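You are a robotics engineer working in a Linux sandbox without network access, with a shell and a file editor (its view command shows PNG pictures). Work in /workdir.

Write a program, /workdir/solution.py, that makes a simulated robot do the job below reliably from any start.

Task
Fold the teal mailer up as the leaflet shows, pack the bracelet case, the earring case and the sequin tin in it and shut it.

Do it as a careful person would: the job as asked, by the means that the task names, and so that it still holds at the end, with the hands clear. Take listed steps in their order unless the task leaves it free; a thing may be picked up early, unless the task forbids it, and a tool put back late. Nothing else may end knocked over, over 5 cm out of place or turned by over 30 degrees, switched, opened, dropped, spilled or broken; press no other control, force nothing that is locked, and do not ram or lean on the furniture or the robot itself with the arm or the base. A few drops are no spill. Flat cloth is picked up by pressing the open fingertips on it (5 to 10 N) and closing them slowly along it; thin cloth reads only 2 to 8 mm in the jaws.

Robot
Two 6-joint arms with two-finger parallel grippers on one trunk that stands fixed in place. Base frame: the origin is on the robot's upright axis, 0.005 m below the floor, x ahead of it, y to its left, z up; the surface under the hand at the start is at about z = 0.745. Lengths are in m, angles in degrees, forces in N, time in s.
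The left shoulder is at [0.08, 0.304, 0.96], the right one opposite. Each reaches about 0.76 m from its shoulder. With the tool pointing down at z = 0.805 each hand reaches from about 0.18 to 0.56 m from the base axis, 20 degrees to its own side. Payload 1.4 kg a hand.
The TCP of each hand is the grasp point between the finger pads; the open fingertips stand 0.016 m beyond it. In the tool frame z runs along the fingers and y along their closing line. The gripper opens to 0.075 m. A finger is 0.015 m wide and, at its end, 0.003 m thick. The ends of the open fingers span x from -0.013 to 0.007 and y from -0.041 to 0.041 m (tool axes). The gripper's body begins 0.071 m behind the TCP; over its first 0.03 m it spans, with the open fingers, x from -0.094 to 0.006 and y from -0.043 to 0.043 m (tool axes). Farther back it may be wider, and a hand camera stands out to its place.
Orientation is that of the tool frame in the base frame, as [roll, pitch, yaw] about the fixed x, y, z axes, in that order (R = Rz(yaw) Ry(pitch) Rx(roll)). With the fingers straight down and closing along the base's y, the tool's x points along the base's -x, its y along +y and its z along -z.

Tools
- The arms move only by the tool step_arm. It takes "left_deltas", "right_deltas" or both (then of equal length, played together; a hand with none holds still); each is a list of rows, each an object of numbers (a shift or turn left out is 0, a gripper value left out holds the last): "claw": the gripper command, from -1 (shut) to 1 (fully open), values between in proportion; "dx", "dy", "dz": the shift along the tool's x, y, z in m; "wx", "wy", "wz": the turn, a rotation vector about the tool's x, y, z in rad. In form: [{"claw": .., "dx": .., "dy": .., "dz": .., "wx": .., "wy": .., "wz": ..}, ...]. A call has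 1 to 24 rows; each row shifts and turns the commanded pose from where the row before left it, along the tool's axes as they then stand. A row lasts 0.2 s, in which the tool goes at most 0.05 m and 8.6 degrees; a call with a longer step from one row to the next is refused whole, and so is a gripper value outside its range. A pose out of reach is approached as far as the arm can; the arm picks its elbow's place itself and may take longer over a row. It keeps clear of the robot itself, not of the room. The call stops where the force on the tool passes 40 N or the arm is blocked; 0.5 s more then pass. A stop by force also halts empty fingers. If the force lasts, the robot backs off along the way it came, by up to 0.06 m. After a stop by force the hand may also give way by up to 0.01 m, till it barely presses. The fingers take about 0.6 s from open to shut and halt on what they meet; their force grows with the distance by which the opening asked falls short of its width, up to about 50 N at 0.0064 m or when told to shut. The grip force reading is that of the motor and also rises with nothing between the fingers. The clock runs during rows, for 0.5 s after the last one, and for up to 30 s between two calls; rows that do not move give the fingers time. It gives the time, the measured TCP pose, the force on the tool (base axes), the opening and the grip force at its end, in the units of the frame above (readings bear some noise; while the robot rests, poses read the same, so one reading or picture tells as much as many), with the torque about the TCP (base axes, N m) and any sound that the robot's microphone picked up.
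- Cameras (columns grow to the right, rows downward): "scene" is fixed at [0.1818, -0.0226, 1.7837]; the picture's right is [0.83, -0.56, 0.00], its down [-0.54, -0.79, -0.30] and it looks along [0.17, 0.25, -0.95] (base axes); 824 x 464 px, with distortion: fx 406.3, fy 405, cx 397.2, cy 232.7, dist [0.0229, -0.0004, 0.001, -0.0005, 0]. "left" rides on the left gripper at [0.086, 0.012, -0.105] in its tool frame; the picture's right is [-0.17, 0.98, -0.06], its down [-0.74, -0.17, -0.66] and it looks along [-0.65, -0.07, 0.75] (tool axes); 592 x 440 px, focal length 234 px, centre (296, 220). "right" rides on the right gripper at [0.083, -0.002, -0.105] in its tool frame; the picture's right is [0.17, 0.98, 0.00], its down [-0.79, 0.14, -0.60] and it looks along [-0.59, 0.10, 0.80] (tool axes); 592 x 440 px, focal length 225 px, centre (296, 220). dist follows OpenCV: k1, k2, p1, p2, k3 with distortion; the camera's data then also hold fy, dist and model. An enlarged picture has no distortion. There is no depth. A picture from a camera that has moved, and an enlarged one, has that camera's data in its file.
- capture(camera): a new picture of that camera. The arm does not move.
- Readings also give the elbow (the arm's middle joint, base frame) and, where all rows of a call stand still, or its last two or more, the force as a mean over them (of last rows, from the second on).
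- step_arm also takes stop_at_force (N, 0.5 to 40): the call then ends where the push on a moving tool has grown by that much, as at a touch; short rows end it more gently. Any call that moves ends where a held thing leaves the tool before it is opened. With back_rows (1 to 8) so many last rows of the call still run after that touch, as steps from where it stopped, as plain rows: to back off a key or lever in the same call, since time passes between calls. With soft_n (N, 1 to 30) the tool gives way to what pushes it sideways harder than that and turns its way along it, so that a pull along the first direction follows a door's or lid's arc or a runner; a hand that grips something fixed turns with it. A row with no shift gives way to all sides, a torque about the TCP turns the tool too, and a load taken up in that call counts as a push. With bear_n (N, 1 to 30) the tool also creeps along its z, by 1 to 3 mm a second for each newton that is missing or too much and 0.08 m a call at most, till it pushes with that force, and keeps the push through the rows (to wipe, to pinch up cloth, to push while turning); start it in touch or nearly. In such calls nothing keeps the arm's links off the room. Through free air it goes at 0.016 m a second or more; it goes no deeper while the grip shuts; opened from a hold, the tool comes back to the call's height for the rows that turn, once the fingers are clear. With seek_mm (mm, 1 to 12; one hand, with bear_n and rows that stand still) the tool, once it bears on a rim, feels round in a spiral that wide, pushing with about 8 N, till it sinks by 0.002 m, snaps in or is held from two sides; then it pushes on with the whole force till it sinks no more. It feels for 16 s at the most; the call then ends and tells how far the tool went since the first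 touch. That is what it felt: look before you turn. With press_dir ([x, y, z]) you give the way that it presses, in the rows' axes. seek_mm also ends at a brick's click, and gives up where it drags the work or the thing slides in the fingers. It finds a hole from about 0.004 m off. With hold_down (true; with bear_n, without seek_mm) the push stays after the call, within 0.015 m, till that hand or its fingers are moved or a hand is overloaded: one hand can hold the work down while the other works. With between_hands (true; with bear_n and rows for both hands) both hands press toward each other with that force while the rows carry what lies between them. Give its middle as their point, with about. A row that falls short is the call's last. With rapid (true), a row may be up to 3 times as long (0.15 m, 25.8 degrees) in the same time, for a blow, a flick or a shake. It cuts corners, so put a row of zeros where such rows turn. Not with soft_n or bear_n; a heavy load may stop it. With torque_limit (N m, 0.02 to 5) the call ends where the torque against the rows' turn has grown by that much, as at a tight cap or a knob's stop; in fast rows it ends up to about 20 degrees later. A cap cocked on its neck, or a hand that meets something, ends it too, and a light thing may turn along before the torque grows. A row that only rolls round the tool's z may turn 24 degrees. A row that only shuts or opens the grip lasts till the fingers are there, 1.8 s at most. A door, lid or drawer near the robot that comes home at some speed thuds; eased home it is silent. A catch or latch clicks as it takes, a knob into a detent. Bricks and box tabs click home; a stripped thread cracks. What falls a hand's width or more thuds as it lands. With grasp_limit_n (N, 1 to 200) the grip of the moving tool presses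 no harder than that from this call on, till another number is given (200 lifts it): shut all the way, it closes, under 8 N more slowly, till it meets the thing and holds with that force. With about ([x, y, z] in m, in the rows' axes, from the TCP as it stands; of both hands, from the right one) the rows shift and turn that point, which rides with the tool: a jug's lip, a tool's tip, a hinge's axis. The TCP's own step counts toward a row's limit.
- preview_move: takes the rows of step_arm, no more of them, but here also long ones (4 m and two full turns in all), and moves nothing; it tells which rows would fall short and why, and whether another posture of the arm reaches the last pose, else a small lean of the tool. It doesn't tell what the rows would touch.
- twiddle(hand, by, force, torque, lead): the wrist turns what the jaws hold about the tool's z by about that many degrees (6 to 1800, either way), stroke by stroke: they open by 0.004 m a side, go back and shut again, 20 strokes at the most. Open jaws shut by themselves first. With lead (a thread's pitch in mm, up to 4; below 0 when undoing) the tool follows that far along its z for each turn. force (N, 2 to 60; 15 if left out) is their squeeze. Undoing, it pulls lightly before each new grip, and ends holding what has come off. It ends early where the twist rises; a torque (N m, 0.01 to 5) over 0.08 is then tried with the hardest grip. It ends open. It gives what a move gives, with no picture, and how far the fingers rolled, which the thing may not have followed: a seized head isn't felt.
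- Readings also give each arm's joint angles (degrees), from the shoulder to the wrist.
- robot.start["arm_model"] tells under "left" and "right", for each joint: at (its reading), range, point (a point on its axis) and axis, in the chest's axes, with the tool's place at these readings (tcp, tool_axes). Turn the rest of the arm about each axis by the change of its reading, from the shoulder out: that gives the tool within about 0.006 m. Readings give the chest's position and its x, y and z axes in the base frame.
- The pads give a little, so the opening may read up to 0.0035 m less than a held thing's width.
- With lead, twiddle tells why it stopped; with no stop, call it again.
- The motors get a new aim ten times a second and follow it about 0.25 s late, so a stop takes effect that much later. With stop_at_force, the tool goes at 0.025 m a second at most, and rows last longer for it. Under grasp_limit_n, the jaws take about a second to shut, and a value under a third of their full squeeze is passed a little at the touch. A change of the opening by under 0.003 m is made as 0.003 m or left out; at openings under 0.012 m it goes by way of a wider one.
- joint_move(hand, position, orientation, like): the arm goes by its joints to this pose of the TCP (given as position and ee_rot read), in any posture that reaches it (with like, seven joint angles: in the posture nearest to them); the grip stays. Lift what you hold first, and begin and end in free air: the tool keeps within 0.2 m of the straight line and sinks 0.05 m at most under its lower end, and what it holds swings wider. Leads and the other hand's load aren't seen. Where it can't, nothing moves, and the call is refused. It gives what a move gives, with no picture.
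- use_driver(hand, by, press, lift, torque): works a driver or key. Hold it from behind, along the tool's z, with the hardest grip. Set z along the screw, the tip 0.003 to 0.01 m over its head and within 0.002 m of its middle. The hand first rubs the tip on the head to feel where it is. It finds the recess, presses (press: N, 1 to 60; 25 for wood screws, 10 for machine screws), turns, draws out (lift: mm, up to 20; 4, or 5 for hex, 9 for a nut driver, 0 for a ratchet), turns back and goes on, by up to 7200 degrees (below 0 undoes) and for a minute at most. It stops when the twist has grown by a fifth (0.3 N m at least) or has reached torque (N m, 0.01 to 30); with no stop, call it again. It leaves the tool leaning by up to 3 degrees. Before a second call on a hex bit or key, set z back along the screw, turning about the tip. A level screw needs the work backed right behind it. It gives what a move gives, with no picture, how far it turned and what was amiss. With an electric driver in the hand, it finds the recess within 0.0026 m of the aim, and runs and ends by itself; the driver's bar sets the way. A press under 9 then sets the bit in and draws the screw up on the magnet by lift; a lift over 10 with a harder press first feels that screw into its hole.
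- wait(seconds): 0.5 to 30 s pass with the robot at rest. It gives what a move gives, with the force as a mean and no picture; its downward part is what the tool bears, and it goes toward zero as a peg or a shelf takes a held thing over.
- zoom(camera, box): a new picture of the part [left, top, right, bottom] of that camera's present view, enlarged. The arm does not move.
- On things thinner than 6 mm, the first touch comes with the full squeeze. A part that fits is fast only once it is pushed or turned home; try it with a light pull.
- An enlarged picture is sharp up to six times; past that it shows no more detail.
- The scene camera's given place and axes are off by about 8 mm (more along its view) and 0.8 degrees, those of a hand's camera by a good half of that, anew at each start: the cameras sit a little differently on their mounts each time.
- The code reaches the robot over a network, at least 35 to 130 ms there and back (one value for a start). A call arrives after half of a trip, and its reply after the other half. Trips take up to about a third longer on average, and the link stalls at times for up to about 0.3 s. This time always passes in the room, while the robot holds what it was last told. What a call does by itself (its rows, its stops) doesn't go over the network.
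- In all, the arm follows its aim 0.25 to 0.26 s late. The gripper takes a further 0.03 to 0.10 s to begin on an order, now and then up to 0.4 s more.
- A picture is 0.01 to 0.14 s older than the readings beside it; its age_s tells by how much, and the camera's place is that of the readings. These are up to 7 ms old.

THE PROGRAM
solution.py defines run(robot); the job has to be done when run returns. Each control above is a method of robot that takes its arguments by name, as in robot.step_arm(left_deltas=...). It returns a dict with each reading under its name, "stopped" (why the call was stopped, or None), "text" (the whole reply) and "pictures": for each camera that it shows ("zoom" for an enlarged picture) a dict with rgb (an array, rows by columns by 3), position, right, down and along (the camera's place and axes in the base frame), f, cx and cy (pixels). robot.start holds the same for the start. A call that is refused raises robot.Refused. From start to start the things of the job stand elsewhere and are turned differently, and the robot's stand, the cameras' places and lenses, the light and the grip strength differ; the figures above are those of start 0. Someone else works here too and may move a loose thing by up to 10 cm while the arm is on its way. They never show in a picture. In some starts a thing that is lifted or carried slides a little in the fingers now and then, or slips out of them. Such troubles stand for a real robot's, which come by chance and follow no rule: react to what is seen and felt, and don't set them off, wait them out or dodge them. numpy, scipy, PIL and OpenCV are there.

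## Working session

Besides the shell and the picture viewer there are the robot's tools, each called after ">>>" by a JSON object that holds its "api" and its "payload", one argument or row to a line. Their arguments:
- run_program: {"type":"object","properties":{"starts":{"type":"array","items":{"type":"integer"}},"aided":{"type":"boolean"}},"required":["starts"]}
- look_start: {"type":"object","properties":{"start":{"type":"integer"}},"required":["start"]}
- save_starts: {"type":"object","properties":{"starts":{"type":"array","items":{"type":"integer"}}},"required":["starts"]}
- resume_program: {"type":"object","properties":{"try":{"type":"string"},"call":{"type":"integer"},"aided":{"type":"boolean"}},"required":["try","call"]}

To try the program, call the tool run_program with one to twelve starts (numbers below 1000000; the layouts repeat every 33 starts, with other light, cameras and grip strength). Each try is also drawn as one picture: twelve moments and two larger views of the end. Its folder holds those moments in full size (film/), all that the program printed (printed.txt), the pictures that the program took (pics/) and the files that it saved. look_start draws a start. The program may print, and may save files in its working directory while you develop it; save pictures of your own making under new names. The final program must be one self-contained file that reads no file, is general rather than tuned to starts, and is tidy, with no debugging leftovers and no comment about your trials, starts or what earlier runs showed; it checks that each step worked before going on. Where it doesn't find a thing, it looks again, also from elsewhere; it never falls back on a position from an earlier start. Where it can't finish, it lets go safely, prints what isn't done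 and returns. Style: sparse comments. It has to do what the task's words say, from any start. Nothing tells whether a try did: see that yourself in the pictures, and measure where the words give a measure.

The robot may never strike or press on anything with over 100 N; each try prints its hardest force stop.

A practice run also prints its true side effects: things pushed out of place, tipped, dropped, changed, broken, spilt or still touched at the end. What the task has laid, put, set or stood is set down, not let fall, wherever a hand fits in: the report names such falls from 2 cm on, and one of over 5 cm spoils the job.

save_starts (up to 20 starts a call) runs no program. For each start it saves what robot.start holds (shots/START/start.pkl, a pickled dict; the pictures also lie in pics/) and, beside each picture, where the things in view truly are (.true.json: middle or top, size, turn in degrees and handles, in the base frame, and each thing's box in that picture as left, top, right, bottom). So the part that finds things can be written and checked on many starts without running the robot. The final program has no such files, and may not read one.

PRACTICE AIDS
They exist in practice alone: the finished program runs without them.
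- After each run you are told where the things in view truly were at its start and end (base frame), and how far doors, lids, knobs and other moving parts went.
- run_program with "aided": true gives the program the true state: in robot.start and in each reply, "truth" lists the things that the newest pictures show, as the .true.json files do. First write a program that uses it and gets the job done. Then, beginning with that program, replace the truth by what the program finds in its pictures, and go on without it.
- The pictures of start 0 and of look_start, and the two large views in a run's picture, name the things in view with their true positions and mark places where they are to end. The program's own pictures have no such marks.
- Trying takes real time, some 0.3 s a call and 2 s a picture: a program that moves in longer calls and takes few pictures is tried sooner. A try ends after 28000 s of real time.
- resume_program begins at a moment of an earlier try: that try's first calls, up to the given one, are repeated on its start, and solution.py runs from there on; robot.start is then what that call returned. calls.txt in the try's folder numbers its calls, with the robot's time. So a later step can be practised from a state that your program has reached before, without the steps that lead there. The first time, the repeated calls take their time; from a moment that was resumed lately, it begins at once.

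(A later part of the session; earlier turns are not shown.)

```bash
cd /workdir && ls && wc -l src/* && cat src/e_job.py
```

```text
calls.pkl
dev
joints.txt
log.txt
old
pics
runs
shots
solution.py
src
start0
trace.txt
   413 src/a_arm.py
   109 src/b_model.py
   340 src/c_sight.py
   394 src/d_plan.py
   831 src/e_job.py
  2087 total


# --------------------------------------------------------------------- job

SIDEWAYS = (380, 180, 5)
# Views of the blank for calibration: roll, lean ahead and aside, distance ahead, height.
OUTLOOKS = [(-80, -10, 0, 0, 100), (-30, -30, 20, 40, 130), (0, 0, 0, -20, 85), (30, -25, -20, 80, 120),
            (80, -15, 0, 0, 100)]
# Poses and openings in which a hand holds the left outer wall down.
HOLDS = [(frame(attitude(180, -28), (-135, -14, 2)), 70), (frame(attitude(0, -5, -3), (-148, 26, 2)), 50),
         (frame(attitude(180, -25), (-146, 31, 2)), 38)]
FRONT_HOLDS = [(-52, 180, -18), (-52, 180, -30)]
# Each thing's place in the mailer, and the hand's camera side, tilt to the front and range of leans there.
SLOTS = {
    "bracelet case": (0, 30, 0, 20, (8, 24)),
    "earring case": (31, -20, 270, 0, (12, 22)),
    "sequin tin": (-32, -20, 270, 0, (12, 22)),
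}
LOCKED = dict(front=89.5, back=89.5, front_ear=89.6, back_ear=89.6, outer=89.7, top=77, inner=102.3)
SPARE = 22
SWUNG, TUCKED = 116, 120


class Job(Planner):
    def __init__(self, robot):
        super().__init__(robot)
        self.surveyed, self.latched, self.seated, self.packed = False, set(), set(), set()
        self.packer = self.stance = self.board_home = None

    def survey(self):
        """Find the blank, then use its known outline to learn how the arms and cameras truly stand."""
        views = [self.scene_view(doubt=(10, 0.8))]
        try:
            self.box = self.find_blank(views[0])
        finally:
            self.map_room(views)
        shots = []
        for arm in (self.left, self.right):
            self.park(self.other(arm))
            aim = carry(self.box, [40 + 40 * arm.sign, 0, 0])
            for roll, ahead, aside, distance, height in OUTLOOKS:
                points = [(distance - short, 0, height) for short in range(0, 500, 20)]
                poses = frame(turn(Z, arm.bearing(aim)), aim) @ frame(attitude(180 + roll, ahead, aside), points)
                self.travel(arm, poses[np.argmax(np.minimum(arm.ease(poses), 3))], OPEN)
                shots.append((arm, arm.q, self.hand_view(arm, (10, 3))))
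            views.append(self.scene_view(doubt=(10, 0.8)))
        self.park(self.right)
        views.append(self.scene_view(doubt=(10, 0.8)))
        if np.any(apart(self.box, self.find_blank(views[-1])) > [10, 3]):
            raise Trouble("the mailer has moved")
        self.calibrate(shots)
        close = self.scene_view(carry(self.box, SKIN), (10, 0.8))
        fit = Fit([close], self.box, self.angles, FLAT)
        change = self.box @ invert(fit.box) @ fit.cameras[0] @ invert(close.pose)
        self.scene_error = change @ self.scene_error
        for view in views:
            view.pose = change @ view.pose
        self.map_room(views)
        self.board_home, self.surveyed = self.board, True

    def find_blank(self, view):
        rough = find_mailer(view, self.box, self.angles, range(-180, 180, 4))
        if rough is None:
            raise Trouble("the mailer is not in sight")
        return Fit([view], rough, self.angles, FLAT).box

    def map_room(self, views):
        self.things = {}
        self.note_board(views)
        self.room = Room(views, self.box, self.board, self.things)
        self.right_limit = min([-300] + [pose[1, 3] - 130 for pose in self.things.values()])

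    def note_board(self, views):
        seen = [self.things[name] for name in THINGS.keys() - self.packed if self.note_thing(name, views)]
        points = [pose[:3, 3] for pose in seen + [self.board] * self.surveyed]
        board = find_board(views[-1], points, self.box[2, 3] + 4)
        self.board = board @ level(0, 0, 180 * (board[1, 1] < 0))
        if self.surveyed:
            self.room.set_out(self.board, self.things)

    def sight(self, shots):
        """Each hand camera's pose in the blank's axes, from those of its views that show the blank well."""
        sightings = []
        for arm, q, view in shots:
            view.pose = arm.tip(q) @ arm.eye
            fit = Fit([view], self.box, self.angles, 1.5 * FLAT)
            if fit.matched > 60 and fit.share > 0.7:
                sightings.append((arm, q, invert(fit.box) @ fit.cameras[0]))
        if min(sum(arm is seer for seer, _, _ in sightings) for arm in self.arms.values()) < 3:
            raise Trouble("the hand cameras do not see the mailer well enough")
        return sightings

    def calibrate(self, shots):
        """Fit each joint's offset, each hand camera's seat and the blank's pose to the hands' views."""
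        box, eyes = self.box, {arm: arm.eye for arm in self.arms.values()}
        doubt = np.r_[25, 25, 12, 3, ([0.85] * 4 + [2.3] * 2 + [3] * 3 + [0.3] * 3) * 2]

        def misfit(state, sightings):
            self.box = box @ level(*state[:2], state[3], state[2])
            for (arm, eye), own in zip(eyes.items(), state[4:].reshape(2, 12)):
                arm.offset, arm.eye = own[:6].copy(), eye @ nudge(own[6:])
            errors = [invert(arm.tip(q)) @ self.box @ camera @ invert(arm.eye) for arm, q, camera in sightings]
            return np.concatenate([np.r_[error[:3, 3] / 0.7, np.degrees(rotvec(error[:3, :3])) / 0.2]
                                   for error in errors] + [state / doubt])

        for _ in range(3):
            errors = partial(misfit, sightings=self.sight(shots))
            errors(least_squares(errors, 0 * doubt, x_scale=doubt, loss="soft_l1").x)

    def note_thing(self, name, views, support=BOARD):
        """Take the best patch on the table for the thing, favouring one near where it was last seen."""
        def doubt(error, pose):
            return error + length(pose[:2, 3] - self.things.get(name, pose)[:2, 3]) / 100

        height = self.box[2, 3] - HALF_CARD + support
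        found = [(error, pose) for view in views for error, pose in find_thing(view, name, height)
                 if error < 4.5 and (not self.room or self.room.depth(pose[:3, 3]) > -15)]
        if found:
            self.things[name] = min(found, key=lambda patch: doubt(*patch))[1]
        return bool(found)

    def room_to_board(self, shift=0.0):
        """How far the blank would be from the board's own place, after moving so far away from it."""
        card = carry(self.box, EDGE) + shift * self.board_home[:3, 1]
        return clearance(cKDTree(carry(self.board_home, BOARD_SKIN)), card).min()

    def board_shift(self):
        return carry(invert(self.board_home), self.board[:3, 3])[1]

    def free_blank(self):
        """Draw the blank clear of the board. A board that lies on it comes along, and is pushed back."""
        if self.room_to_board() < 8:
            shift = next(shift for shift in range(0, 600, 5) if self.room_to_board(shift) > 25)
            boxes = frame(origin=np.outer(np.linspace(0, shift, 4), self.board_home[:3, 1])) @ self.box
            min(self.grips(), key=lambda grip: self.strain(grip[1], boxes).max())[0](boxes)
        else:
            self.push_board_back()
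        self.stand_clear()
        self.note_board([self.scene_view()])

    def push_board_back(self):
        def keys(camera, lean):
            return [invert(self.box) @ board @ frame(attitude(camera, 0, lean), (0, BOARD_HALF[1] + off, height))
                    for board, off, height in ((self.board, 30, 70), (self.board, 30, -1), (self.board_home, 10, -1))]

        def plan(camera, lean, hold, _):
            return {self.right: keys(camera, lean), self.left: [hold, moved(hold, z=60)]}

        variants = [(abs(lean) / 5, "right", camera, lean, *hold)
                    for camera, lean, hold in product((90, -90), (0, -10, 10), HOLDS)]
        camera, lean, hold, gap = self.station(plan, variants, place_of(self.box), moves=0)
        above, begin, end = self.box @ keys(camera, lean)
        self.approach((self.right, invert(self.box) @ above, OPEN), (self.left, moved(hold, z=60), gap))
        self.press_on(self.left, hold, 22)
        self.steer(Path(self.right).line(moved(begin, z=12), 12))
        self.steer(Path(self.right).line(begin, 3).stay(2, force=-Z).line(end, 5), tries=3)
        self.play(Path(self.right).unload().shift(*(10 * self.board_home[:3, 1]), rows=2).shift(z=70))
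        self.lift_off(self.left, 50)
        self.look(self.left)

    def lift_flap(self, side, flap, places, roll, home=None):
        """Start a flat flap: press down inside its hinge and outside its edge, squeeze, and roll inward."""
        _, hinge, outward, outline = PANELS.get(flap) or PANELS["right " + flap]
        self.side = side
        before = self.angle(flap)
        width = (max(np.array(outline) @ outward[:2]) - hinge) * cos(before)
        wide = min(width + 14, OPEN)

        def pose(camera, along, height, lean, gap=width + 6):
            point = (hinge - 7) * outward + along * np.cross(Z, outward) + height * Z
            return straddle(point, attitude(heading(outward) + camera, *(-lean * outward[:2])), gap, outward)

        def plan(arm, camera, along, roll):
            return {arm: [pose(camera, along, *key) for key in ((2, -4), (45, -4), (2, roll))]}

        variants = [(short / 2, side, arm, camera, along, roll - short)
                    for arm, camera, along, short in product(self.arms.values(), (90, -90), places, (0, 7, 14))]
        arm, camera, along, roll = self.station(plan, variants, home or place_of(self.box))
        pose = partial(pose, camera, along)
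        self.approach((arm, pose(45, -4, wide), wide))
        self.steer(self.path(arm).line(pose(12, -4, wide), 10), within=1.5, tries=3)
        self.play(self.path(arm).line(pose(2, -4, wide), 3).stay().stay(4, force=-25 * Z))
        with suppress(Slipped):
            for lean in np.arange(-4, 6, 1.2):
                self.play(self.path(arm).line(pose(2, lean, wide)).jaws(width - 2).stay(), grasp_limit_n=13)
                self.report_grip(arm, lean, width)
                if self.opening(arm) > width + 1.5:
                    break
                self.play(self.path(arm).jaws(wide))
            else:
                raise Trouble("the fingers do not catch the flap")
            path = self.path(arm).line(pose(2, lean + 4), rows=8).line(pose(2, max(8, lean + 5)), rows=2)
            for lean in np.linspace(8, roll, 7)[1:]:
                path.line(pose(2, lean), 30)
            path.stay(2).line(pose(2, roll - 18), rows=3)
            self.play(path.line(pose(2, roll - 18, OPEN), rows=2, gap=OPEN, force=-8 * Z))
        self.play(self.path(arm).line(pose(10, 0, OPEN), rows=5, gap=OPEN, relax=True).shift(z=55), grasp_limit_n=200)
        self.expect(12, **{flap: max(before, 15)})
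        self.look(arm)

    def on_wall(self, wall, u, angle, lean, tilt, reach):
        """A pose with the shut fingertips on the outside of the front or back wall."""
        way = PANELS[wall][2][1]
        outside = np.interp(angle, [100, 150], [4, 1.5]) + max(0, 10 * sin(67 - angle))
        point = self.spot(wall, u, way * (61.5 + np.interp(angle, [84, 110], [reach, 50])), outside, **{wall: angle})
        return frame(turn(X, -way * lean) @ attitude(0, tilt), point)

    def crease(self, arm, wall, pose, goal=156):
        """Press a wall far down over the floor, and let it rise slowly so that it stays upright."""
        way = PANELS[wall][2][1]
        for count in range(14):
            _, v, z = carry(invert(self.box), arm.tip()[:3, 3])
            angle, force = heading([way * v - 61.5, z]), 14 + min(0.6 * count, 4)
            if count and angle > goal - 2:
                break
            self.play(self.path(arm).line(pose(np.clip(angle + 3, 143, goal)), rows=5,
                                          force=-force * (0.15 * way * Y + Z)))
        path = self.path(arm).line(pose(148), rows=5, force=(0, -way, -3))
        for angle in (135, 120, 108, 98, 90, 83, 76, 68):
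            path.line(pose(angle), rows=3, relax=True)
        self.play(path.shift(0, 40 * way, 40))
        self.expect(8, **{wall: 88})
        self.expect(15, **{f"{side} {wall} ear": -25 for side in SIGN})

    def raise_back(self):
        """Swing the lid up by its tuck flap, so that the back wall stays half raised, then push the wall over."""
        def under_tuck(angle, radius=212):
            return frame(turn(X, -40) @ attitude(0, 15), turn(X, angle) @ [30, radius, 0] + 61.5 * Y)

        def pose(angle):
            return self.on_wall("back", 30, angle, np.interp(angle, [88, 140], [40, 28]), 12, 62)

        def behind(angle):
            _, v, z = (turn(X, min(angle, 80) - 88) - np.eye(3)) @ [0, 48, 150]
            return moved(pose(84), 0, v + max(-52 - z, 0), max(z, -52))

        def plan(arm):
            keys = [under_tuck(9, 262), under_tuck(1), under_tuck(60), under_tuck(SWUNG)] * flat
            return {arm: [*keys, behind(50), pose(84), pose(156)], self.other(arm): [hold, moved(hold, z=70)]}

        flat, hold = int(self.angle("back") < 40), frame(turn(X, 48) @ attitude(0), (30, -40, 2))
        arm, = self.station(plan, [(0, side, arm) for side, arm in self.arms.items()], SIDEWAYS)
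        holder = self.other(arm)
        start = heading(self.spot("lid", 0, 243.9)[1:] - [61.5, 0]) + 1
        first = under_tuck(max(start - 10, 9), 262) if flat else moved(behind(self.angle("back")), 0, 40, 25)
        self.approach((arm, first, NARROW), (holder, moved(hold, z=70), 8))
        self.press_on(holder, hold, 14)
        if flat:
            self.steer(self.path(arm).line(under_tuck(max(start - 3, 1), 255), 10), within=1, tries=3)
            self.steer(self.path(arm).line(under_tuck(max(start - 3, 1), 222), 5))
            for angle in start + (SWUNG - start) * np.linspace(0, 1, 15)[1:] ** 1.5:
                self.follow(arm, [under_tuck(angle, np.interp(angle, [10, 60], [222, 212]))], step=12)
            path = self.path(arm)
            for angle in np.linspace(SWUNG, 42, 20):
                path.line(under_tuck(angle), relax=True)
            self.play(path)
            self.expect(10, back=52)
            self.look(arm)
        if self.angle("back") >= 40:
            self.steer(self.path(arm).line(behind(self.angle("back"))))
            self.follow(arm, map(behind, np.arange(self.angle("back"), 80, 10)[1:]))
            self.follow(arm, map(pose, np.linspace(84, 137, 7)), step=8)
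            self.crease(arm, "back", pose)
            self.expect(10, lid=-8)
        self.lift_off(holder)
        self.look(holder, unsure=["back", "lid"])

    def raise_front(self):
        def pose(angle):
            return self.on_wall("front", -22, angle, np.interp(angle, [80, 140], [38, 30]), 5, 53)

        def plan(arm, hold, _):
            return {arm: [moved(pose(30), 0, -25, 40), moved(pose(30), y=-15), pose(90), pose(156)],
                    self.other(arm): [hold, moved(hold, z=60)]}
< truncated lines 295-561 >
...dth / 2 * sin(tilt) + min(long / 2 * sin(slant), 8)
        return frame(turn(X, tilt) @ turn(Z, camera) @ attitude(0, np.clip(lean, *span)), (u, v, height))

    def pack(self, name):
        """Put a thing in its place. The hand that packs the first thing packs them all."""
        def plan(arm):
            slot = self.slot(name, self.grasp(arm, name)[2])
            return {arm: [slot, moved(slot, z=60)]}

        def cost(arm):
            return sum(self.grasp(arm, thing)[0] for thing in self.things) if not self.packed else 0

        self.seek(name)
        if not self.lies_inside(name):
            arms = [self.packer] if self.packer and self.packed else self.arms.values()
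            least = min(map(cost, arms))
            self.packer, = self.station(plan, [(cost(arm) - least, arm.name, arm) for arm in arms])
            self.bring(self.packer, name)
            self.look(self.packer)
            self.stand_clear(self.packer)
            area = np.vstack([pose[:3, 3] + 170 * COMPASS for pose in (self.box, self.things[name])])
            if self.note_thing(name, [self.scene_view(area)]) and not self.lies_inside(name):
                raise Trouble(f"the {name} is not in the mailer")
        self.packed.add(name)
        del self.things[name]
        self.room.set_out(self.board, self.things)

    def bring(self, arm, name):
        pose, lean = self.pick_up(arm, name)
        slot = self.slot(name, lean)
        try:
            self.play(Path(arm).line(moved(pose, z=70), 12))
            self.travel(arm, placed(self.axes, moved(slot, y=-6, z=85)), bulk=25)
            self.confirm(arm)
            self.check_grip(arm, name)
            self.set_down(arm, name, placed(self.axes, moved(slot, y=-6)), placed(self.axes, slot))
        except Trouble:
            if arm.gap == 0:
                self.check_grip(arm, name)
                self.play(Path(arm).shift(z=max(0, pose[2, 3] + 85 - arm.tip()[2, 3])))
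                self.travel(arm, moved(pose, z=70), bulk=25)
                self.set_down(arm, name, pose, pose)
            raise

    def pick_up(self, arm, name):
        """Grip a thing, feeling with the fingertips whether it lies on the board or on the table."""
        self.park(self.other(arm))
        self.travel(arm, moved(self.things[name] @ self.grasp(arm, name)[1], z=70), THINGS[name][1] + SPARE)
        if not self.note_thing(name, [self.hand_view(arm)]):
            raise Trouble(f"the {name} is not in sight")
        _, grip, lean = self.grasp(arm, name)
        pose = self.things[name] @ grip
        self.travel(arm, moved(pose, z=60))
        self.steer(Path(arm).line(moved(pose, z=25), 12), within=1.5, tries=3)
        view = self.hand_view(arm)

        def over_thing(support):
            if not self.note_thing(name, [view], support) or length((self.things[name] - pose)[:2, 3]) > 15:
                raise Trouble(f"the {name} has moved")
            return frame(pose[:3, :3], carry(self.things[name], grip[:3, 3]))

        pose = over_thing(BOARD)
        self.play(Path(arm).line(moved(pose, z=20)).line(moved(pose, z=-BOARD - 3), 4).stay(3, force=-3 * Z))
        above = (arm.tip() - pose)[2, 3]
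        if above > 7:
            raise Trouble(f"the fingers do not get round the {name}")
        pose = over_thing(np.clip(BOARD + above + 2.5, -2, BOARD + 4))
        self.steer(Path(arm).line(pose, rows=3, force=0 * Z), within=2)
        self.play(Path(arm).jaws(0).stay(2), grasp_limit_n=12)
        self.check_grip(arm, name)
        return pose, lean

    def check_grip(self, arm, name):
        if abs(self.opening(arm) - THINGS[name][1]) > 6:
            raise Trouble(f"the {name} is not in the jaws")

    def set_down(self, arm, name, landing, end):
        self.steer(Path(arm).line(moved(landing, z=70)), within=1.5)
        self.steer(Path(arm).line(moved(landing, z=20), 10), within=1.5)
        self.play(Path(arm).line(landing, 4).line(end, 3).stay(2))
        self.play(Path(arm).jaws(THINGS[name][1] + 8))
        self.play(Path(arm).back(14, step=5).shift(z=75, step=12), grasp_limit_n=200)

    def on_wing(self, angle):
        """The pose in which the jaws hold a wing by its faces; they close askew on a flat one."""
        tilt = self.angle("back") + self.angle("lid") - 90
        return frame(turn(X, tilt) @ turn(Z, -max(angle, 24)) @ attitude(0, 50), self.spot("wing", 123, 196, wing=angle))

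    def astride_wing(self, angle, outside=0):
        """The pose and opening with one finger on a wing and one behind the lid."""
        outside += np.interp(angle, [0, 90, 160], [9, 5.5, 2.7])
        lid = self.angle("lid") + np.interp(angle, [40, 65, 100], [0, 5, 2])
        gap = 40 * sin(angle) - outside * cos(angle) + HALF_CARD + np.interp(angle, [30, 80, 105, 135], [0, 12, 12, 0])
        gap = max(gap, NARROW)
        stance = turn(X, lid + np.interp(angle, [20, 70], [16, 3])) @ attitude(180, 42)
        return straddle(self.spot("wing", 127.3, 179.5, outside, wing=angle, lid=lid), stance, gap, Y), gap

    def fold_wing(self, side):
        """Turn a wing forward and pinch it onto the lid, while the other hand holds the front wall."""
        arm = self.arms[side]
        holder = self.other(arm)

        def plan(way):
            grips = [backed(self.on_wing(0), 50), self.on_wing(0), self.on_wing(80)]
            return {arm: grips + [self.beside_wing(40), *(self.astride_wing(angle)[0] for angle in (40, 110, 178))],
                    holder: self.front_keys(*way)}

        way, = self.station(plan, [(0, side, way) for way in FRONT_HOLDS])
        flat = self.angle("wing") < 30
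        first = backed(self.on_wing(self.angle("wing")), 50) if flat else self.beside_wing(self.angle("wing"))
        self.approach((arm, first, 40), (holder, self.over_front(*way), 32))
        self.take_front(holder, *way)
        self.play(self.path(holder).stay(3, force=-16 * Z))
        if flat:
            self.turn_wing(arm)
        self.pinch_wing(arm)
        self.leave_front(holder, *way)
        self.look(arm, unsure=["wing"])

    def turn_wing(self, arm):
        self.steer(self.path(arm).line(self.on_wing(self.angle("wing")), 10))
        self.clamp(self.path(arm).stay(gap=16).line(self.on_wing(24), rows=4, gap=0), 20)
        self.follow(arm, map(self.on_wing, (42, 60, 78)))
        path = self.path(arm).line(self.on_wing(60), rows=4, relax=True).line(self.on_wing(40), rows=4)
        self.play(path.jaws(24).back(50), grasp_limit_n=200)
        self.expect(10, wing=38)

    def beside_wing(self, angle):
        return moved(self.astride_wing(angle, 14)[0], x=30)

    def pinch_wing(self, arm):
        gap = self.astride_wing(self.angle("wing"), 14)[1]
        self.travel(arm, placed(self.axes, self.beside_wing(self.angle("wing"))), gap)
        self.look(arm)
        begin = self.angle("wing")
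        pose, gap = self.astride_wing(begin, 14)
        self.steer(self.path(arm).line(pose, 12, gap=gap))
        for angles in np.split(np.linspace(begin, 178, 13)[1:], 6):
            path = self.path(arm)
            for angle in angles:
                pose, gap = self.astride_wing(angle)
                path.line(pose, gap=gap, force=-1.5 * (sin(angle) * X + max(0, cos(angle)) * Y))
            self.steer(path, tries=1, grasp_limit_n=30)
        path = self.path(arm).jaws(0).stay(2)
        for angle in np.linspace(178, 70, 12)[1:]:
            pose, gap = self.astride_wing(angle)
            path.line(pose, rows=2, gap=gap, relax=True)
        self.play(path.shift(50))
        self.play(self.path(arm).shift(0, -60, 20), grasp_limit_n=200)
        self.expect(10, wing=92)

    def fold_tuck(self):
        """Tip the tuck flap forward in the throat of the open jaws. It stays springy, which holds the lid shut."""
        def throat(angle, above=0, ahead=0):
            begin = min(self.angle("tuck"), 50)
            lid, lean = np.interp(angle, [begin, 70], [self.angle("lid"), -10]), np.interp(angle, [begin, 60], [8, 21])
            point = self.spot("tuck", 45, 300, tuck=angle, lid=lid) - (2 + ahead) * Y
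            return backed(straddle(point, turn(X, lean) @ attitude(0), OPEN, Y), above - 87)

        def plan(arm):
            over = throat(20, 38, 25)
            return {arm: [moved(over, x=150), over, throat(115), throat(50, 97)]}

        arm, = self.station(plan, [(0, side, arm) for side, arm in self.arms.items()])
        self.approach((arm, moved(throat(self.angle("tuck"), 38, 25), x=150), OPEN))
        begin = self.angle("tuck")
        self.steer(self.path(arm).line(throat(begin, 38, 25)).line(throat(begin, 10, 3), 10))
        path = self.path(arm)
        for angle in np.linspace(begin + 20, 118, 7):
            path.line(throat(angle), rows=4, force=(0, 0.5, -4))
        for angle in np.linspace(118, 50, 8)[1:]:
            path.line(throat(angle), rows=2, relax=True)
        self.play(path.line(throat(50, 97)))
        self.expect(12, tuck=52)
        self.look(arm)

    def astride_tuck(self, lid, tuck=TUCKED, outside=0):
        """The pose and opening with one finger on the tuck flap and one behind the lid."""
        point = self.spot("tuck", 20, 289, 1.5 + outside, tuck=tuck, lid=lid)
        hinge = self.spot("lid", 20, 243.9, HALF_CARD, lid=lid) - point
        lean = turn(X, max(18, lid + tuck / 2 - 92))
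        _, jaws, up = lean.T
        normal = turn(X, self.angle("back") + lid) @ Z
        gap = max(hinge @ jaws, hinge @ normal / (jaws @ normal) if hinge @ up > 0 else 0)
        gap += np.interp(tuck, [100, TUCKED], [14, 0])
        return straddle(point, lean @ attitude(0), gap, Y), gap

    def on_lid(self, lid, lean, gap):
        """The pose with the rear fingertip on the lid."""
        return straddle(self.spot("lid", 20, 200, HALF_CARD, lid=lid), turn(X, lean) @ attitude(0), gap, -Y)

    def shut(self):
        """Swing the lid down with the tuck flap pinched in, let the flap out behind the front wall, and press."""
        inside = self.angle("lid") > 60 and self.angle("tuck") > 80

        def entry():
            if inside:
                return moved(self.on_lid(self.angle("lid"), 0, 68), z=40), 68
            return self.astride_tuck(self.angle("lid"), self.angle("tuck"), 18)

        def plan(arm):
            return {arm: [entry()[0], *(self.astride_tuck(lid)[0] for lid in (5, 40, 70)), self.on_lid(90, 0, 68)]}

        arm, = self.station(plan, [(0, side, arm) for side, arm in self.arms.items()])
        self.approach((arm, *entry()))
        pose, gap = entry()
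        self.steer(self.path(arm).line(pose, gap=gap), within=1.5)
        if not inside:
            self.tuck_in(arm)
        self.play(self.path(arm).line(self.on_lid(90, 0, 68), rows=8).stay(4, force=-9 * Z).stay(2))
        self.play(self.path(arm).unload().back(12, rows=8).shift(z=80))
        self.expect(10, lid=89, tuck=88)
        self.look(arm, unsure=["lid"])

    def tuck_in(self, arm):
        begin = self.angle("lid"), self.angle("tuck")
        pinched = np.clip(50, begin[0], begin[0] + 12), TUCKED
        for angles in np.vstack([np.linspace(begin, pinched, 5)[1:], np.linspace(pinched, (70, TUCKED), 8)[1:]]):
            pose, gap = self.astride_tuck(*angles)
            self.steer(self.path(arm).line(pose, rows=3, gap=gap, force=-3 * Z), tries=1, gain=0.5)
        path = self.path(arm)
        for lid, lean, gap in ((70, 30, gap), (70, 22, gap), (71, 14, gap + 4), (73, 7, gap + 10), (76, 0, 68)):
            path.line(self.on_lid(lid, lean, gap), rows=3, gap=gap)
        self.play(path)

    def steps(self):
        """Each step's name, its work, the test that it is done, and the hinges that it turns."""
        def folding(name, hinge, angle, work, *arguments):
            return name, partial(work, *arguments), lambda: self.angles[hinge] >= angle, [hinge]

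        yield "find the mailer", self.survey, lambda: self.surveyed, []
        yield "free the blank", self.free_blank, lambda: self.room_to_board() >= 8 and self.board_shift() < 20, []
        yield folding("start the front wall", "front", STARTED + 1, self.lift_flap, "right", "front", (-35, 35), 52)
        for side in SIGN:
            yield folding(f"start the {side} wall", side + " inner", 14, self.lift_flap, side, "inner", (0,), 52)
        yield folding("start the tuck flap", "tuck", 14, self.lift_flap, "right", "tuck", (-25, 25), 38, SIDEWAYS)
        yield folding("raise the back wall", "back", 80, self.raise_back)
        yield folding("raise the front wall", "front", 80, self.raise_front)
        for side, end in product(("right", "left"), ("back", "front")):
            yield folding(f"turn the {side} {end} ear in", f"{side} {end} ear", 70, self.fold_ear, side, end)
        for side in ("right", "left"):
            yield f"lock the {side} wall", partial(self.fold_side, side), partial(self.locked, side), [side + " outer"]
        for side in ("right", "left"):
            yield f"press the {side} wall home", partial(self.seat_side, side), lambda side=side: side in self.seated, []
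        for name in THINGS:
            yield f"pack the {name}", partial(self.pack, name), lambda name=name: name in self.packed, []
        for side in ("right", "left"):
            yield folding(f"fold the {side} wing", side + " wing", 84, self.fold_wing, side)
        yield folding("fold the tuck flap", "tuck", 42, self.fold_tuck)
        yield folding("shut the lid", "lid", 83, self.shut)

    def let_go(self):
        """Open the jaws a little, draw the hands back and park them."""
        for arm in self.arms.values():
            with suppress(Trouble):
                gap = np.clip(self.opening(arm) + 12, arm.gap, OPEN)
                self.play(Path(arm).unload().jaws(gap), grasp_limit_n=200)
                if length((arm.tip() - self.rest(arm))[:3, 3]) > 50:
                    self.play(Path(arm).back(25, step=8).shift(z=50))
        for arm in self.arms.values():
            with suppress(Trouble):
                self.park(arm)

    def recover(self, hinges):
        self.let_go()
        if self.surveyed:
            self.doubt = np.maximum(self.doubt, 2.5 * self.drift)
            with suppress(Trouble):
                self.look(unsure=hinges, around=130)
            if self.things:
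                self.note_board([self.scene_view()])

    def attempt(self, name, work, done, hinges):
        self.failed = []
        while len(self.failed) < 6 and not done():
            try:
                work()
            except Trouble as trouble:
                print(f"While trying to {name}: {trouble}.")
                self.recover(hinges)
            self.failed.append(self.chosen)
        return done()


def run(robot):
    job = Job(robot)
    steps = list(job.steps())
    while steps and job.attempt(*steps[0]):
        steps.pop(0)
    job.let_go()
    print("Not done: " + ", ".join(name for name, *_ in steps) + "." if steps else "The mailer is packed and shut.")
```

```bash
cd /workdir && sed -n 250,565p src/e_job.py
```

```text
            self.steer(self.path(arm).line(under_tuck(max(start - 3, 1), 222), 5))
            for angle in start + (SWUNG - start) * np.linspace(0, 1, 15)[1:] ** 1.5:
                self.follow(arm, [under_tuck(angle, np.interp(angle, [10, 60], [222, 212]))], step=12)
            path = self.path(arm)
            for angle in np.linspace(SWUNG, 42, 20):
                path.line(under_tuck(angle), relax=True)
            self.play(path)
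            self.expect(10, back=52)
            self.look(arm)
        if self.angle("back") >= 40:
            self.steer(self.path(arm).line(behind(self.angle("back"))))
            self.follow(arm, map(behind, np.arange(self.angle("back"), 80, 10)[1:]))
            self.follow(arm, map(pose, np.linspace(84, 137, 7)), step=8)
            self.crease(arm, "back", pose)
            self.expect(10, lid=-8)
        self.lift_off(holder)
        self.look(holder, unsure=["back", "lid"])

    def raise_front(self):
        def pose(angle):
            return self.on_wall("front", -22, angle, np.interp(angle, [80, 140], [38, 30]), 5, 53)

        def plan(arm, hold, _):
            return {arm: [moved(pose(30), 0, -25, 40), moved(pose(30), y=-15), pose(90), pose(156)],
                    self.other(arm): [hold, moved(hold, z=60)]}

        variants = [(0, side, arm, *hold) for side, arm, hold in product(SIGN, self.arms.values(), HOLDS[1:])]
        arm, hold, gap = self.station(plan, variants)
        holder = self.other(arm)
        self.approach((arm, moved(pose(self.angle("front")), 0, -25, 40), NARROW), (holder, moved(hold, z=60), gap))
        self.press_on(holder, hold, 22)
        begin = self.angle("front")
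        self.steer(self.path(arm).line(moved(pose(begin), y=-15), 10), within=1, tries=3)
        self.follow(arm, map(pose, np.linspace(begin + 3, 137, int((137 - begin) / 9))))
        self.crease(arm, "front", pose)
        self.lift_off(holder, 50)
        self.look(arm, holder, unsure=["front"])

    def fold_ear(self, side, end):
        """Turn an ear in, with the other hand holding the far outer wall down."""
        arm = self.arms[side]
        holder = self.other(arm)

        def entry(pose, skew):
            begin = self.angle(end + "_ear")
            return moved(pose(begin), 33, 28, 65) if end == "back" else pose(begin, None, 60, skew)

        def plan(hold, _, pose, skew):
            keys = [pose(angle) for angle in np.linspace(self.angle(end + "_ear") + skew, 160, 6)]
            return {arm: [entry(pose, skew), *keys], holder: [hold, moved(hold, z=60)]}

        variants = [(0, side, *hold, self.on_back_ear, 0) for hold in HOLDS[:2]]
        if end == "front":
            variants = [((skew + lean - 15) / 16, side, *hold, partial(self.on_front_ear, lean), skew)
                        for hold, lean, skew in product(HOLDS[:2], (15, 30), (0, 14, 28, 40))]
        hold, gap, pose, skew = self.station(plan, variants)
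        self.approach((arm, entry(pose, skew), NARROW if end == "back" else 45), (holder, moved(hold, z=60), gap))
        self.press_on(holder, hold, 22)
        self.push_back_ear(arm) if end == "back" else self.turn_front_ear(arm, pose, skew)
        self.expect(12, **{end + "_ear": 84})
        self.lift_off(holder, 50)
        self.look(arm, holder, unsure=[end + "_ear"])

    def on_back_ear(self, angle):
        marks = [0, 30, 55, 78, 95, 115, 160]
        stance = [np.interp(angle, marks, values) for values in (
            [-90, -92, -95, -75, -40, -18, -5], [40, 40, 36, 27, 25, 25, 25], [-8, -16, -28, -36, -32, -25, -24])]
        wall = np.interp(angle, [0, 40], [self.angle("back"), 83])
        return frame(attitude(*stance), self.spot("back_ear", 140.3, 75.5, 6, back_ear=angle, back=wall))

    def push_back_ear(self, arm):
        pose, begin = self.on_back_ear, self.angle("back_ear")
        self.steer(self.path(arm).line(moved(pose(begin), 8, 28, 3), 12))
        self.follow(arm, map(pose, [*np.linspace(begin + 5, 158, int((158 - begin) / 15)), 158]))
        path = self.path(arm)
        for angle in (140, 125, 110, 98, 88, 78, 65):
            path.line(pose(angle), rows=2, relax=True)
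        self.play(path.shift(40, -30, 80))

    def on_front_ear(self, lean, angle, wall=84, above=0, skew=0):
        wall = wall or self.angle("front")
        return frame(turn(X, 90 - wall) @ turn(Z, angle + skew) @ attitude(180, -lean),
                     self.spot("front_ear", 133.3, -96.5 - above, front_ear=angle, front=wall))

    def turn_front_ear(self, arm, pose, skew):
        begin = self.angle("front_ear")
        self.steer(self.path(arm).line(pose(begin, None, 35, skew)))
        self.steer(self.path(arm).line(pose(begin, None, 0, skew), 10))
        self.clamp(self.path(arm).stay(gap=16).line(pose(begin + skew, None), rows=4, gap=0), 15)
        for angles in np.split(np.linspace(begin + skew, 160, 19)[1:], 3):
            path = self.path(arm)
            for angle in angles:
                path.line(pose(angle))
            self.steer(path, tries=1)
        path = self.path(arm)
        for angle in np.linspace(160, 90, 14):
            path.line(pose(angle, 85), relax=True)
        self.play(path.stay(3, gap=30))
        self.play(self.path(arm).line(pose(90, 85, 55)), grasp_limit_n=200)

    def on_inner(self, outer, inner, slope, reach, outside=0):
        """The pose in which the jaws hold the inner wall by its faces."""
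        return frame(turn(Y, 90 - slope) @ self.stance,
                     self.spot("inner", 168 + reach, -14, outside, outer=outer, top=0, inner=inner))

    def astride(self, outer, bend, lean):
        """The pose and opening with one finger on the outer wall and one on the inner wall."""
        top = np.interp(bend, [80, 150, 165, 180], [45, 85, 85, 62])
        point = self.spot("inner", 212, -18, 1.5, outer=90, top=top, inner=bend - top)
        gap = (100.5 - point[0]) / cos(lean)
        pose = straddle(point, turn(Y, lean) @ self.stance, gap, X)
        return about(98.2 * X, turn(Y, 90 - outer)) @ pose, gap

    def fold_side(self, side):
        """Raise a side wall and roll its inner wall over the ears till the tabs click into the floor."""
        arm = self.arms[side]
        holder = self.other(arm)

        def plan(way, tilt):
            self.stance = attitude(270, 0, -tilt)
            grip = self.on_inner(0, 20, 50, 46)
            return {arm: [self.on_ear(80), backed(grip, 60), grip, self.on_inner(97, 7, 104, 46), self.on_top(10, 106),
                          self.astride(45, 95, 7)[0], self.astride(90, 150, -6)[0]],
                    holder: self.front_keys(*way)}

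        way, tilt = self.station(plan, [(abs(tilt - 20) / 12, side, way, tilt)
                                        for way, tilt in product(FRONT_HOLDS, (10, 20, 32))])
        self.stance = attitude(270, 0, -tilt)
        flat = self.angle("outer") < 30
        first = backed(self.on_ear(self.angle("back")) if flat else self.astride(45, 95, 7)[0], 60)
        self.approach((arm, first, 24), (holder, self.over_front(*way), 32))
        self.take_front(holder, *way)
        self.play(self.path(holder).stay(3, force=-16 * Z))
        if flat:
            self.square_back(arm)
            self.raise_side(arm)
            self.crease_top(arm)
        self.lock_side(arm, holder)

    def on_ear(self, wall):
        return frame(self.stance, self.spot("back_ear", 138, 98, back=wall))

    def square_back(self, arm):
        """Pull the back wall upright by its ear, which has to fit under the side wall's top."""
        self.steer(self.path(arm).line(self.on_ear(self.angle("back")), 10))
        self.clamp(self.path(arm), 20)
        self.play(self.path(arm).line(self.on_ear(91), rows=6, force=(0, -1, -3)).stay(3))
        self.play(self.path(arm).unload().jaws(20).back(50), grasp_limit_n=200)
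        self.expect(5, back=86)

    def on_top(self, outer, top, reach=2.5):
        return frame(turn(Y, 90 - outer - top) @ self.stance, self.spot("top", 161.2 + reach, -14, outer=outer, top=top))

    def raise_side(self, arm):
        inner = self.angle("inner") + self.angle("top")
        reach = np.interp(inner, [12, 28], [54, 42])
        slack = (62 - reach) * sin(50 - inner)
        around = self.on_inner(self.angle("outer"), inner, 50, reach, slack / 2 - 2)
        self.travel(arm, placed(self.axes, backed(around, 50)), 24)
        self.steer(self.path(arm).line(backed(around, 28), 12), within=1.5, tries=3)
        self.steer(self.path(arm).line(around, 7))
        self.clamp(self.path(arm).stay(gap=slack + 2).line(self.on_inner(8, 42, 50, reach), rows=5, gap=0), 20)
        for outer in np.linspace(18, 97, 8):
            slope = np.interp(outer, [8, 40, 97], [50, 75, 104])
            self.follow(arm, [self.on_inner(outer, slope - outer, slope, reach)])
        path = self.path(arm)
        for outer in (85, 70, 55, 45):
            path.line(self.on_inner(outer, 15, outer + 15, reach), relax=True)
        self.play(path.stay(2, gap=28), grasp_limit_n=200)
        self.expect(10, outer=43, inner=15)
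        self.look(arm)

    def crease_top(self, arm):
        """Clamp the inner wall together with the narrow top, so that only the top's outer crease can bend."""
        begin = self.angle("outer"), 10
        self.steer(self.path(arm).line(self.on_top(*begin, 12), 8), within=2)
        self.steer(self.path(arm).line(self.on_top(*begin), 4), within=1, tries=3)
        self.clamp(self.path(arm), 200)
        self.follow(arm, [self.on_top(*angles) for angles in np.linspace(begin, (10, 106), 7)[1:]])
        path = self.path(arm)
        for angles in np.linspace((10, 106), (50, 55), 5)[1:]:
            path.line(self.on_top(*angles), rows=2, relax=True)
        self.play(path.stay(2, gap=24).line(self.on_top(50, 55, 90)).shift(40))
        self.expect(10, outer=45, top=55, inner=10)

    def on_side(self, lean, height):
        return frame(turn(Y, -lean) @ self.stance, (95.5, -18, height))

    def lock_side(self, arm, holder):
        pose, gap = self.astride(self.angle("outer") - 6, 95, 7)
        self.travel(arm, placed(self.axes, backed(pose, 50)), gap + 6)
        self.look(arm)
        begin = self.angle("outer")
        pose, gap = self.astride(begin - 6, 95, 7)
        self.steer(self.path(arm).line(backed(pose, 20)))
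        self.play(self.path(arm).line(pose, 7))
        for outer in np.linspace(begin + 8, 90, 4):
            pose, gap = self.astride(outer, 90, np.interp(outer, [begin, 90], [9, 18]))
            self.follow(arm, [pose], gap=gap)
        self.clicked = False
        path = self.path(arm)
        for bend in (105, 120, 135, 150, 160, 170, 180):
            pose, gap = self.astride(90, bend, np.interp(bend, [90, 150, 180], [18, -6, 0]))
            path.line(pose, rows=2, gap=gap - 2, force=-3 * sin(bend) * Z)
        self.play(path.stay(3, gap=0), grasp_limit_n=35)
        path = self.path(holder).unload().stay(3, gap=max(holder.gap, 35))
        self.play(path.shift(z=105 - path.pose[2, 3]))
        self.expect(12, outer=90, top=76, inner=103)
        self.park(holder)
        if not self.clicked:
            self.play(self.path(arm).stay(2, gap=15, relax=True).line(self.on_side(0, 48), rows=4).stay(2))
            self.play(self.path(arm).jaws(0))
        for lean in (6, 12, 18, 24):
            if not self.clicked:
                self.play(self.path(arm).line(self.on_side(lean, 47), rows=4, force=-12 * Z).stay(2))
        # Jaws that squeeze without leaning would lever the tabs out again, so they open first.
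        self.play(self.path(arm).stay(2, gap=24).stay(3, gap=48))
        path = self.path(arm).unload(2)
        self.play(path.shift(z=95 - path.pose[2, 3], step=14), grasp_limit_n=200)
        self.doubt[:3] = 12, 12, 5
        self.expect(1, **LOCKED)
        if self.clicked:
            self.latched.add(self.side)
        self.look(arm, unsure=["outer"])
        if self.locked(self.side):
            self.fix(**LOCKED)

    def seat_side(self, side):
        """Press on a locked wall's top, so that its tabs go all the way home."""
        def pose(camera, tilt, height):
            return frame(turn(X, tilt) @ attitude(camera), (92.5, -8, height))

        def plan(arm, *stance):
            return {arm: [pose(*stance, 64), pose(*stance, 120)]}

        arm, *stance = self.station(plan, [(0, side, *way) for way in product(self.arms.values(), (0, 180), (10, 20))])
        self.approach((arm, pose(*stance, 110), NARROW))
        self.steer(self.path(arm).line(pose(*stance, 78), 10))
        self.press_on(arm, pose(*stance, 64), 19)
        missed = apart(arm.tip(), arm.tip(arm.goal))[0] > 12
        self.lift_off(arm, 45)
        self.fix(top=87, inner=92.5)
        self.look(arm)
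        if not missed:
            self.seated.add(side)

    def locked(self, side):
        return side in self.latched and self.angles[side + " outer"] > 80

    def seek(self, name):
        """Look for a thing from above, and then with the hands' cameras from several places."""
        self.stand_clear()
        whole = self.scene_view()
        self.note_board([whole])
        near = self.things.get(name, self.board)[:3, 3]
        if self.note_thing(name, [self.scene_view(near + 170 * COMPASS)]) or self.note_thing(name, [whole]):
            return
        for x, y in sorted(product((330, 470), range(-300, 401, 175)), key=lambda place: length(place - near[:2])):
            arm = self.left if y > 0 else self.right
            point = np.array([x, y, self.box[2, 3] + 200])
            self.park(self.other(arm))
            with suppress(Trouble):
                self.travel(arm, frame(turn(Z, arm.bearing(point)) @ attitude(180, -15), point))
                if self.note_thing(name, [self.hand_view(arm)]):
                    return
        raise Trouble(f"the {name} is not in sight")

    def lies_inside(self, name):
        return np.all(np.abs(carry(invert(self.box), self.things[name][:3, 3])[:2]) < [90, 60])

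    def grasp(self, arm, name):
        """The best way to grip a thing where it lies: its cost, the pose in the thing's axes, and the lean."""
        _, width, period, _ = THINGS[name]
        span = SLOTS[name][-1]
        yaws, leans = (values.ravel() for values in np.meshgrid(range(0, 360, period), range(-40, 41, 4)))
        grips = frame(turn(Z, yaws) @ turn(Y, leans) @ attitude(0), np.outer(2.5 + 7 * np.abs(sin(leans)), Z))
        poses = self.things[name] @ grips
        near = [carry(pose, rim(other)) for other, pose in self.things.items() if other != name]
        tall = self.room.fixed[self.room.fixed[:, 2] > self.box[2, 3] + 15]
        obstacles = cKDTree(np.vstack([*near, tall, carry(self.box, skin(self.angles))]))
        room = clearance(obstacles, arm.balls(arm.inverse(poses), width + SPARE), RADII).min(-1)
        cost = (lack(arm.ease(poses), 3) + lack(arm.ease(moved(poses, z=70)), 3) / 20 + lack(room, 8) / 2
                + (leans - np.clip(leans, *span)) ** 2 / 20 + np.abs(leans - 15) / 50)
        best = cost.argmin()
        return cost[best], grips[best], leans[best]

    def slot(self, name, lean):
        """The hand's pose when a thing, gripped at that lean, touches the mailer's floor."""
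        long, width, *_ = THINGS[name]
        u, v, camera, tilt, span = SLOTS[name]
        slant = abs(lean - np.clip(lean, *span))
        height = 4.5 + width / 2 * sin(tilt) + min(long / 2 * sin(slant), 8)
        return frame(turn(X, tilt) @ turn(Z, camera) @ attitude(0, np.clip(lean, *span)), (u, v, height))

    def pack(self, name):
        """Put a thing in its place. The hand that packs the first thing packs them all."""
        def plan(arm):
            slot = self.slot(name, self.grasp(arm, name)[2])
            return {arm: [slot, moved(slot, z=60)]}

        def cost(arm):
            return sum(self.grasp(arm, thing)[0] for thing in self.things) if not self.packed else 0

        self.seek(name)
        if not self.lies_inside(name):
            arms = [self.packer] if self.packer and self.packed else self.arms.values()
            least = min(map(cost, arms))
            self.packer, = self.station(plan, [(cost(arm) - least, arm.name, arm) for arm in arms])
            self.bring(self.packer, name)
            self.look(self.packer)
            self.stand_clear(self.packer)
            area = np.vstack([pose[:3, 3] + 170 * COMPASS for pose in (self.box, self.things[name])])
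            if self.note_thing(name, [self.scene_view(area)]) and not self.lies_inside(name):
                raise Trouble(f"the {name} is not in the mailer")
        self.packed.add(name)
        del self.things[name]
```

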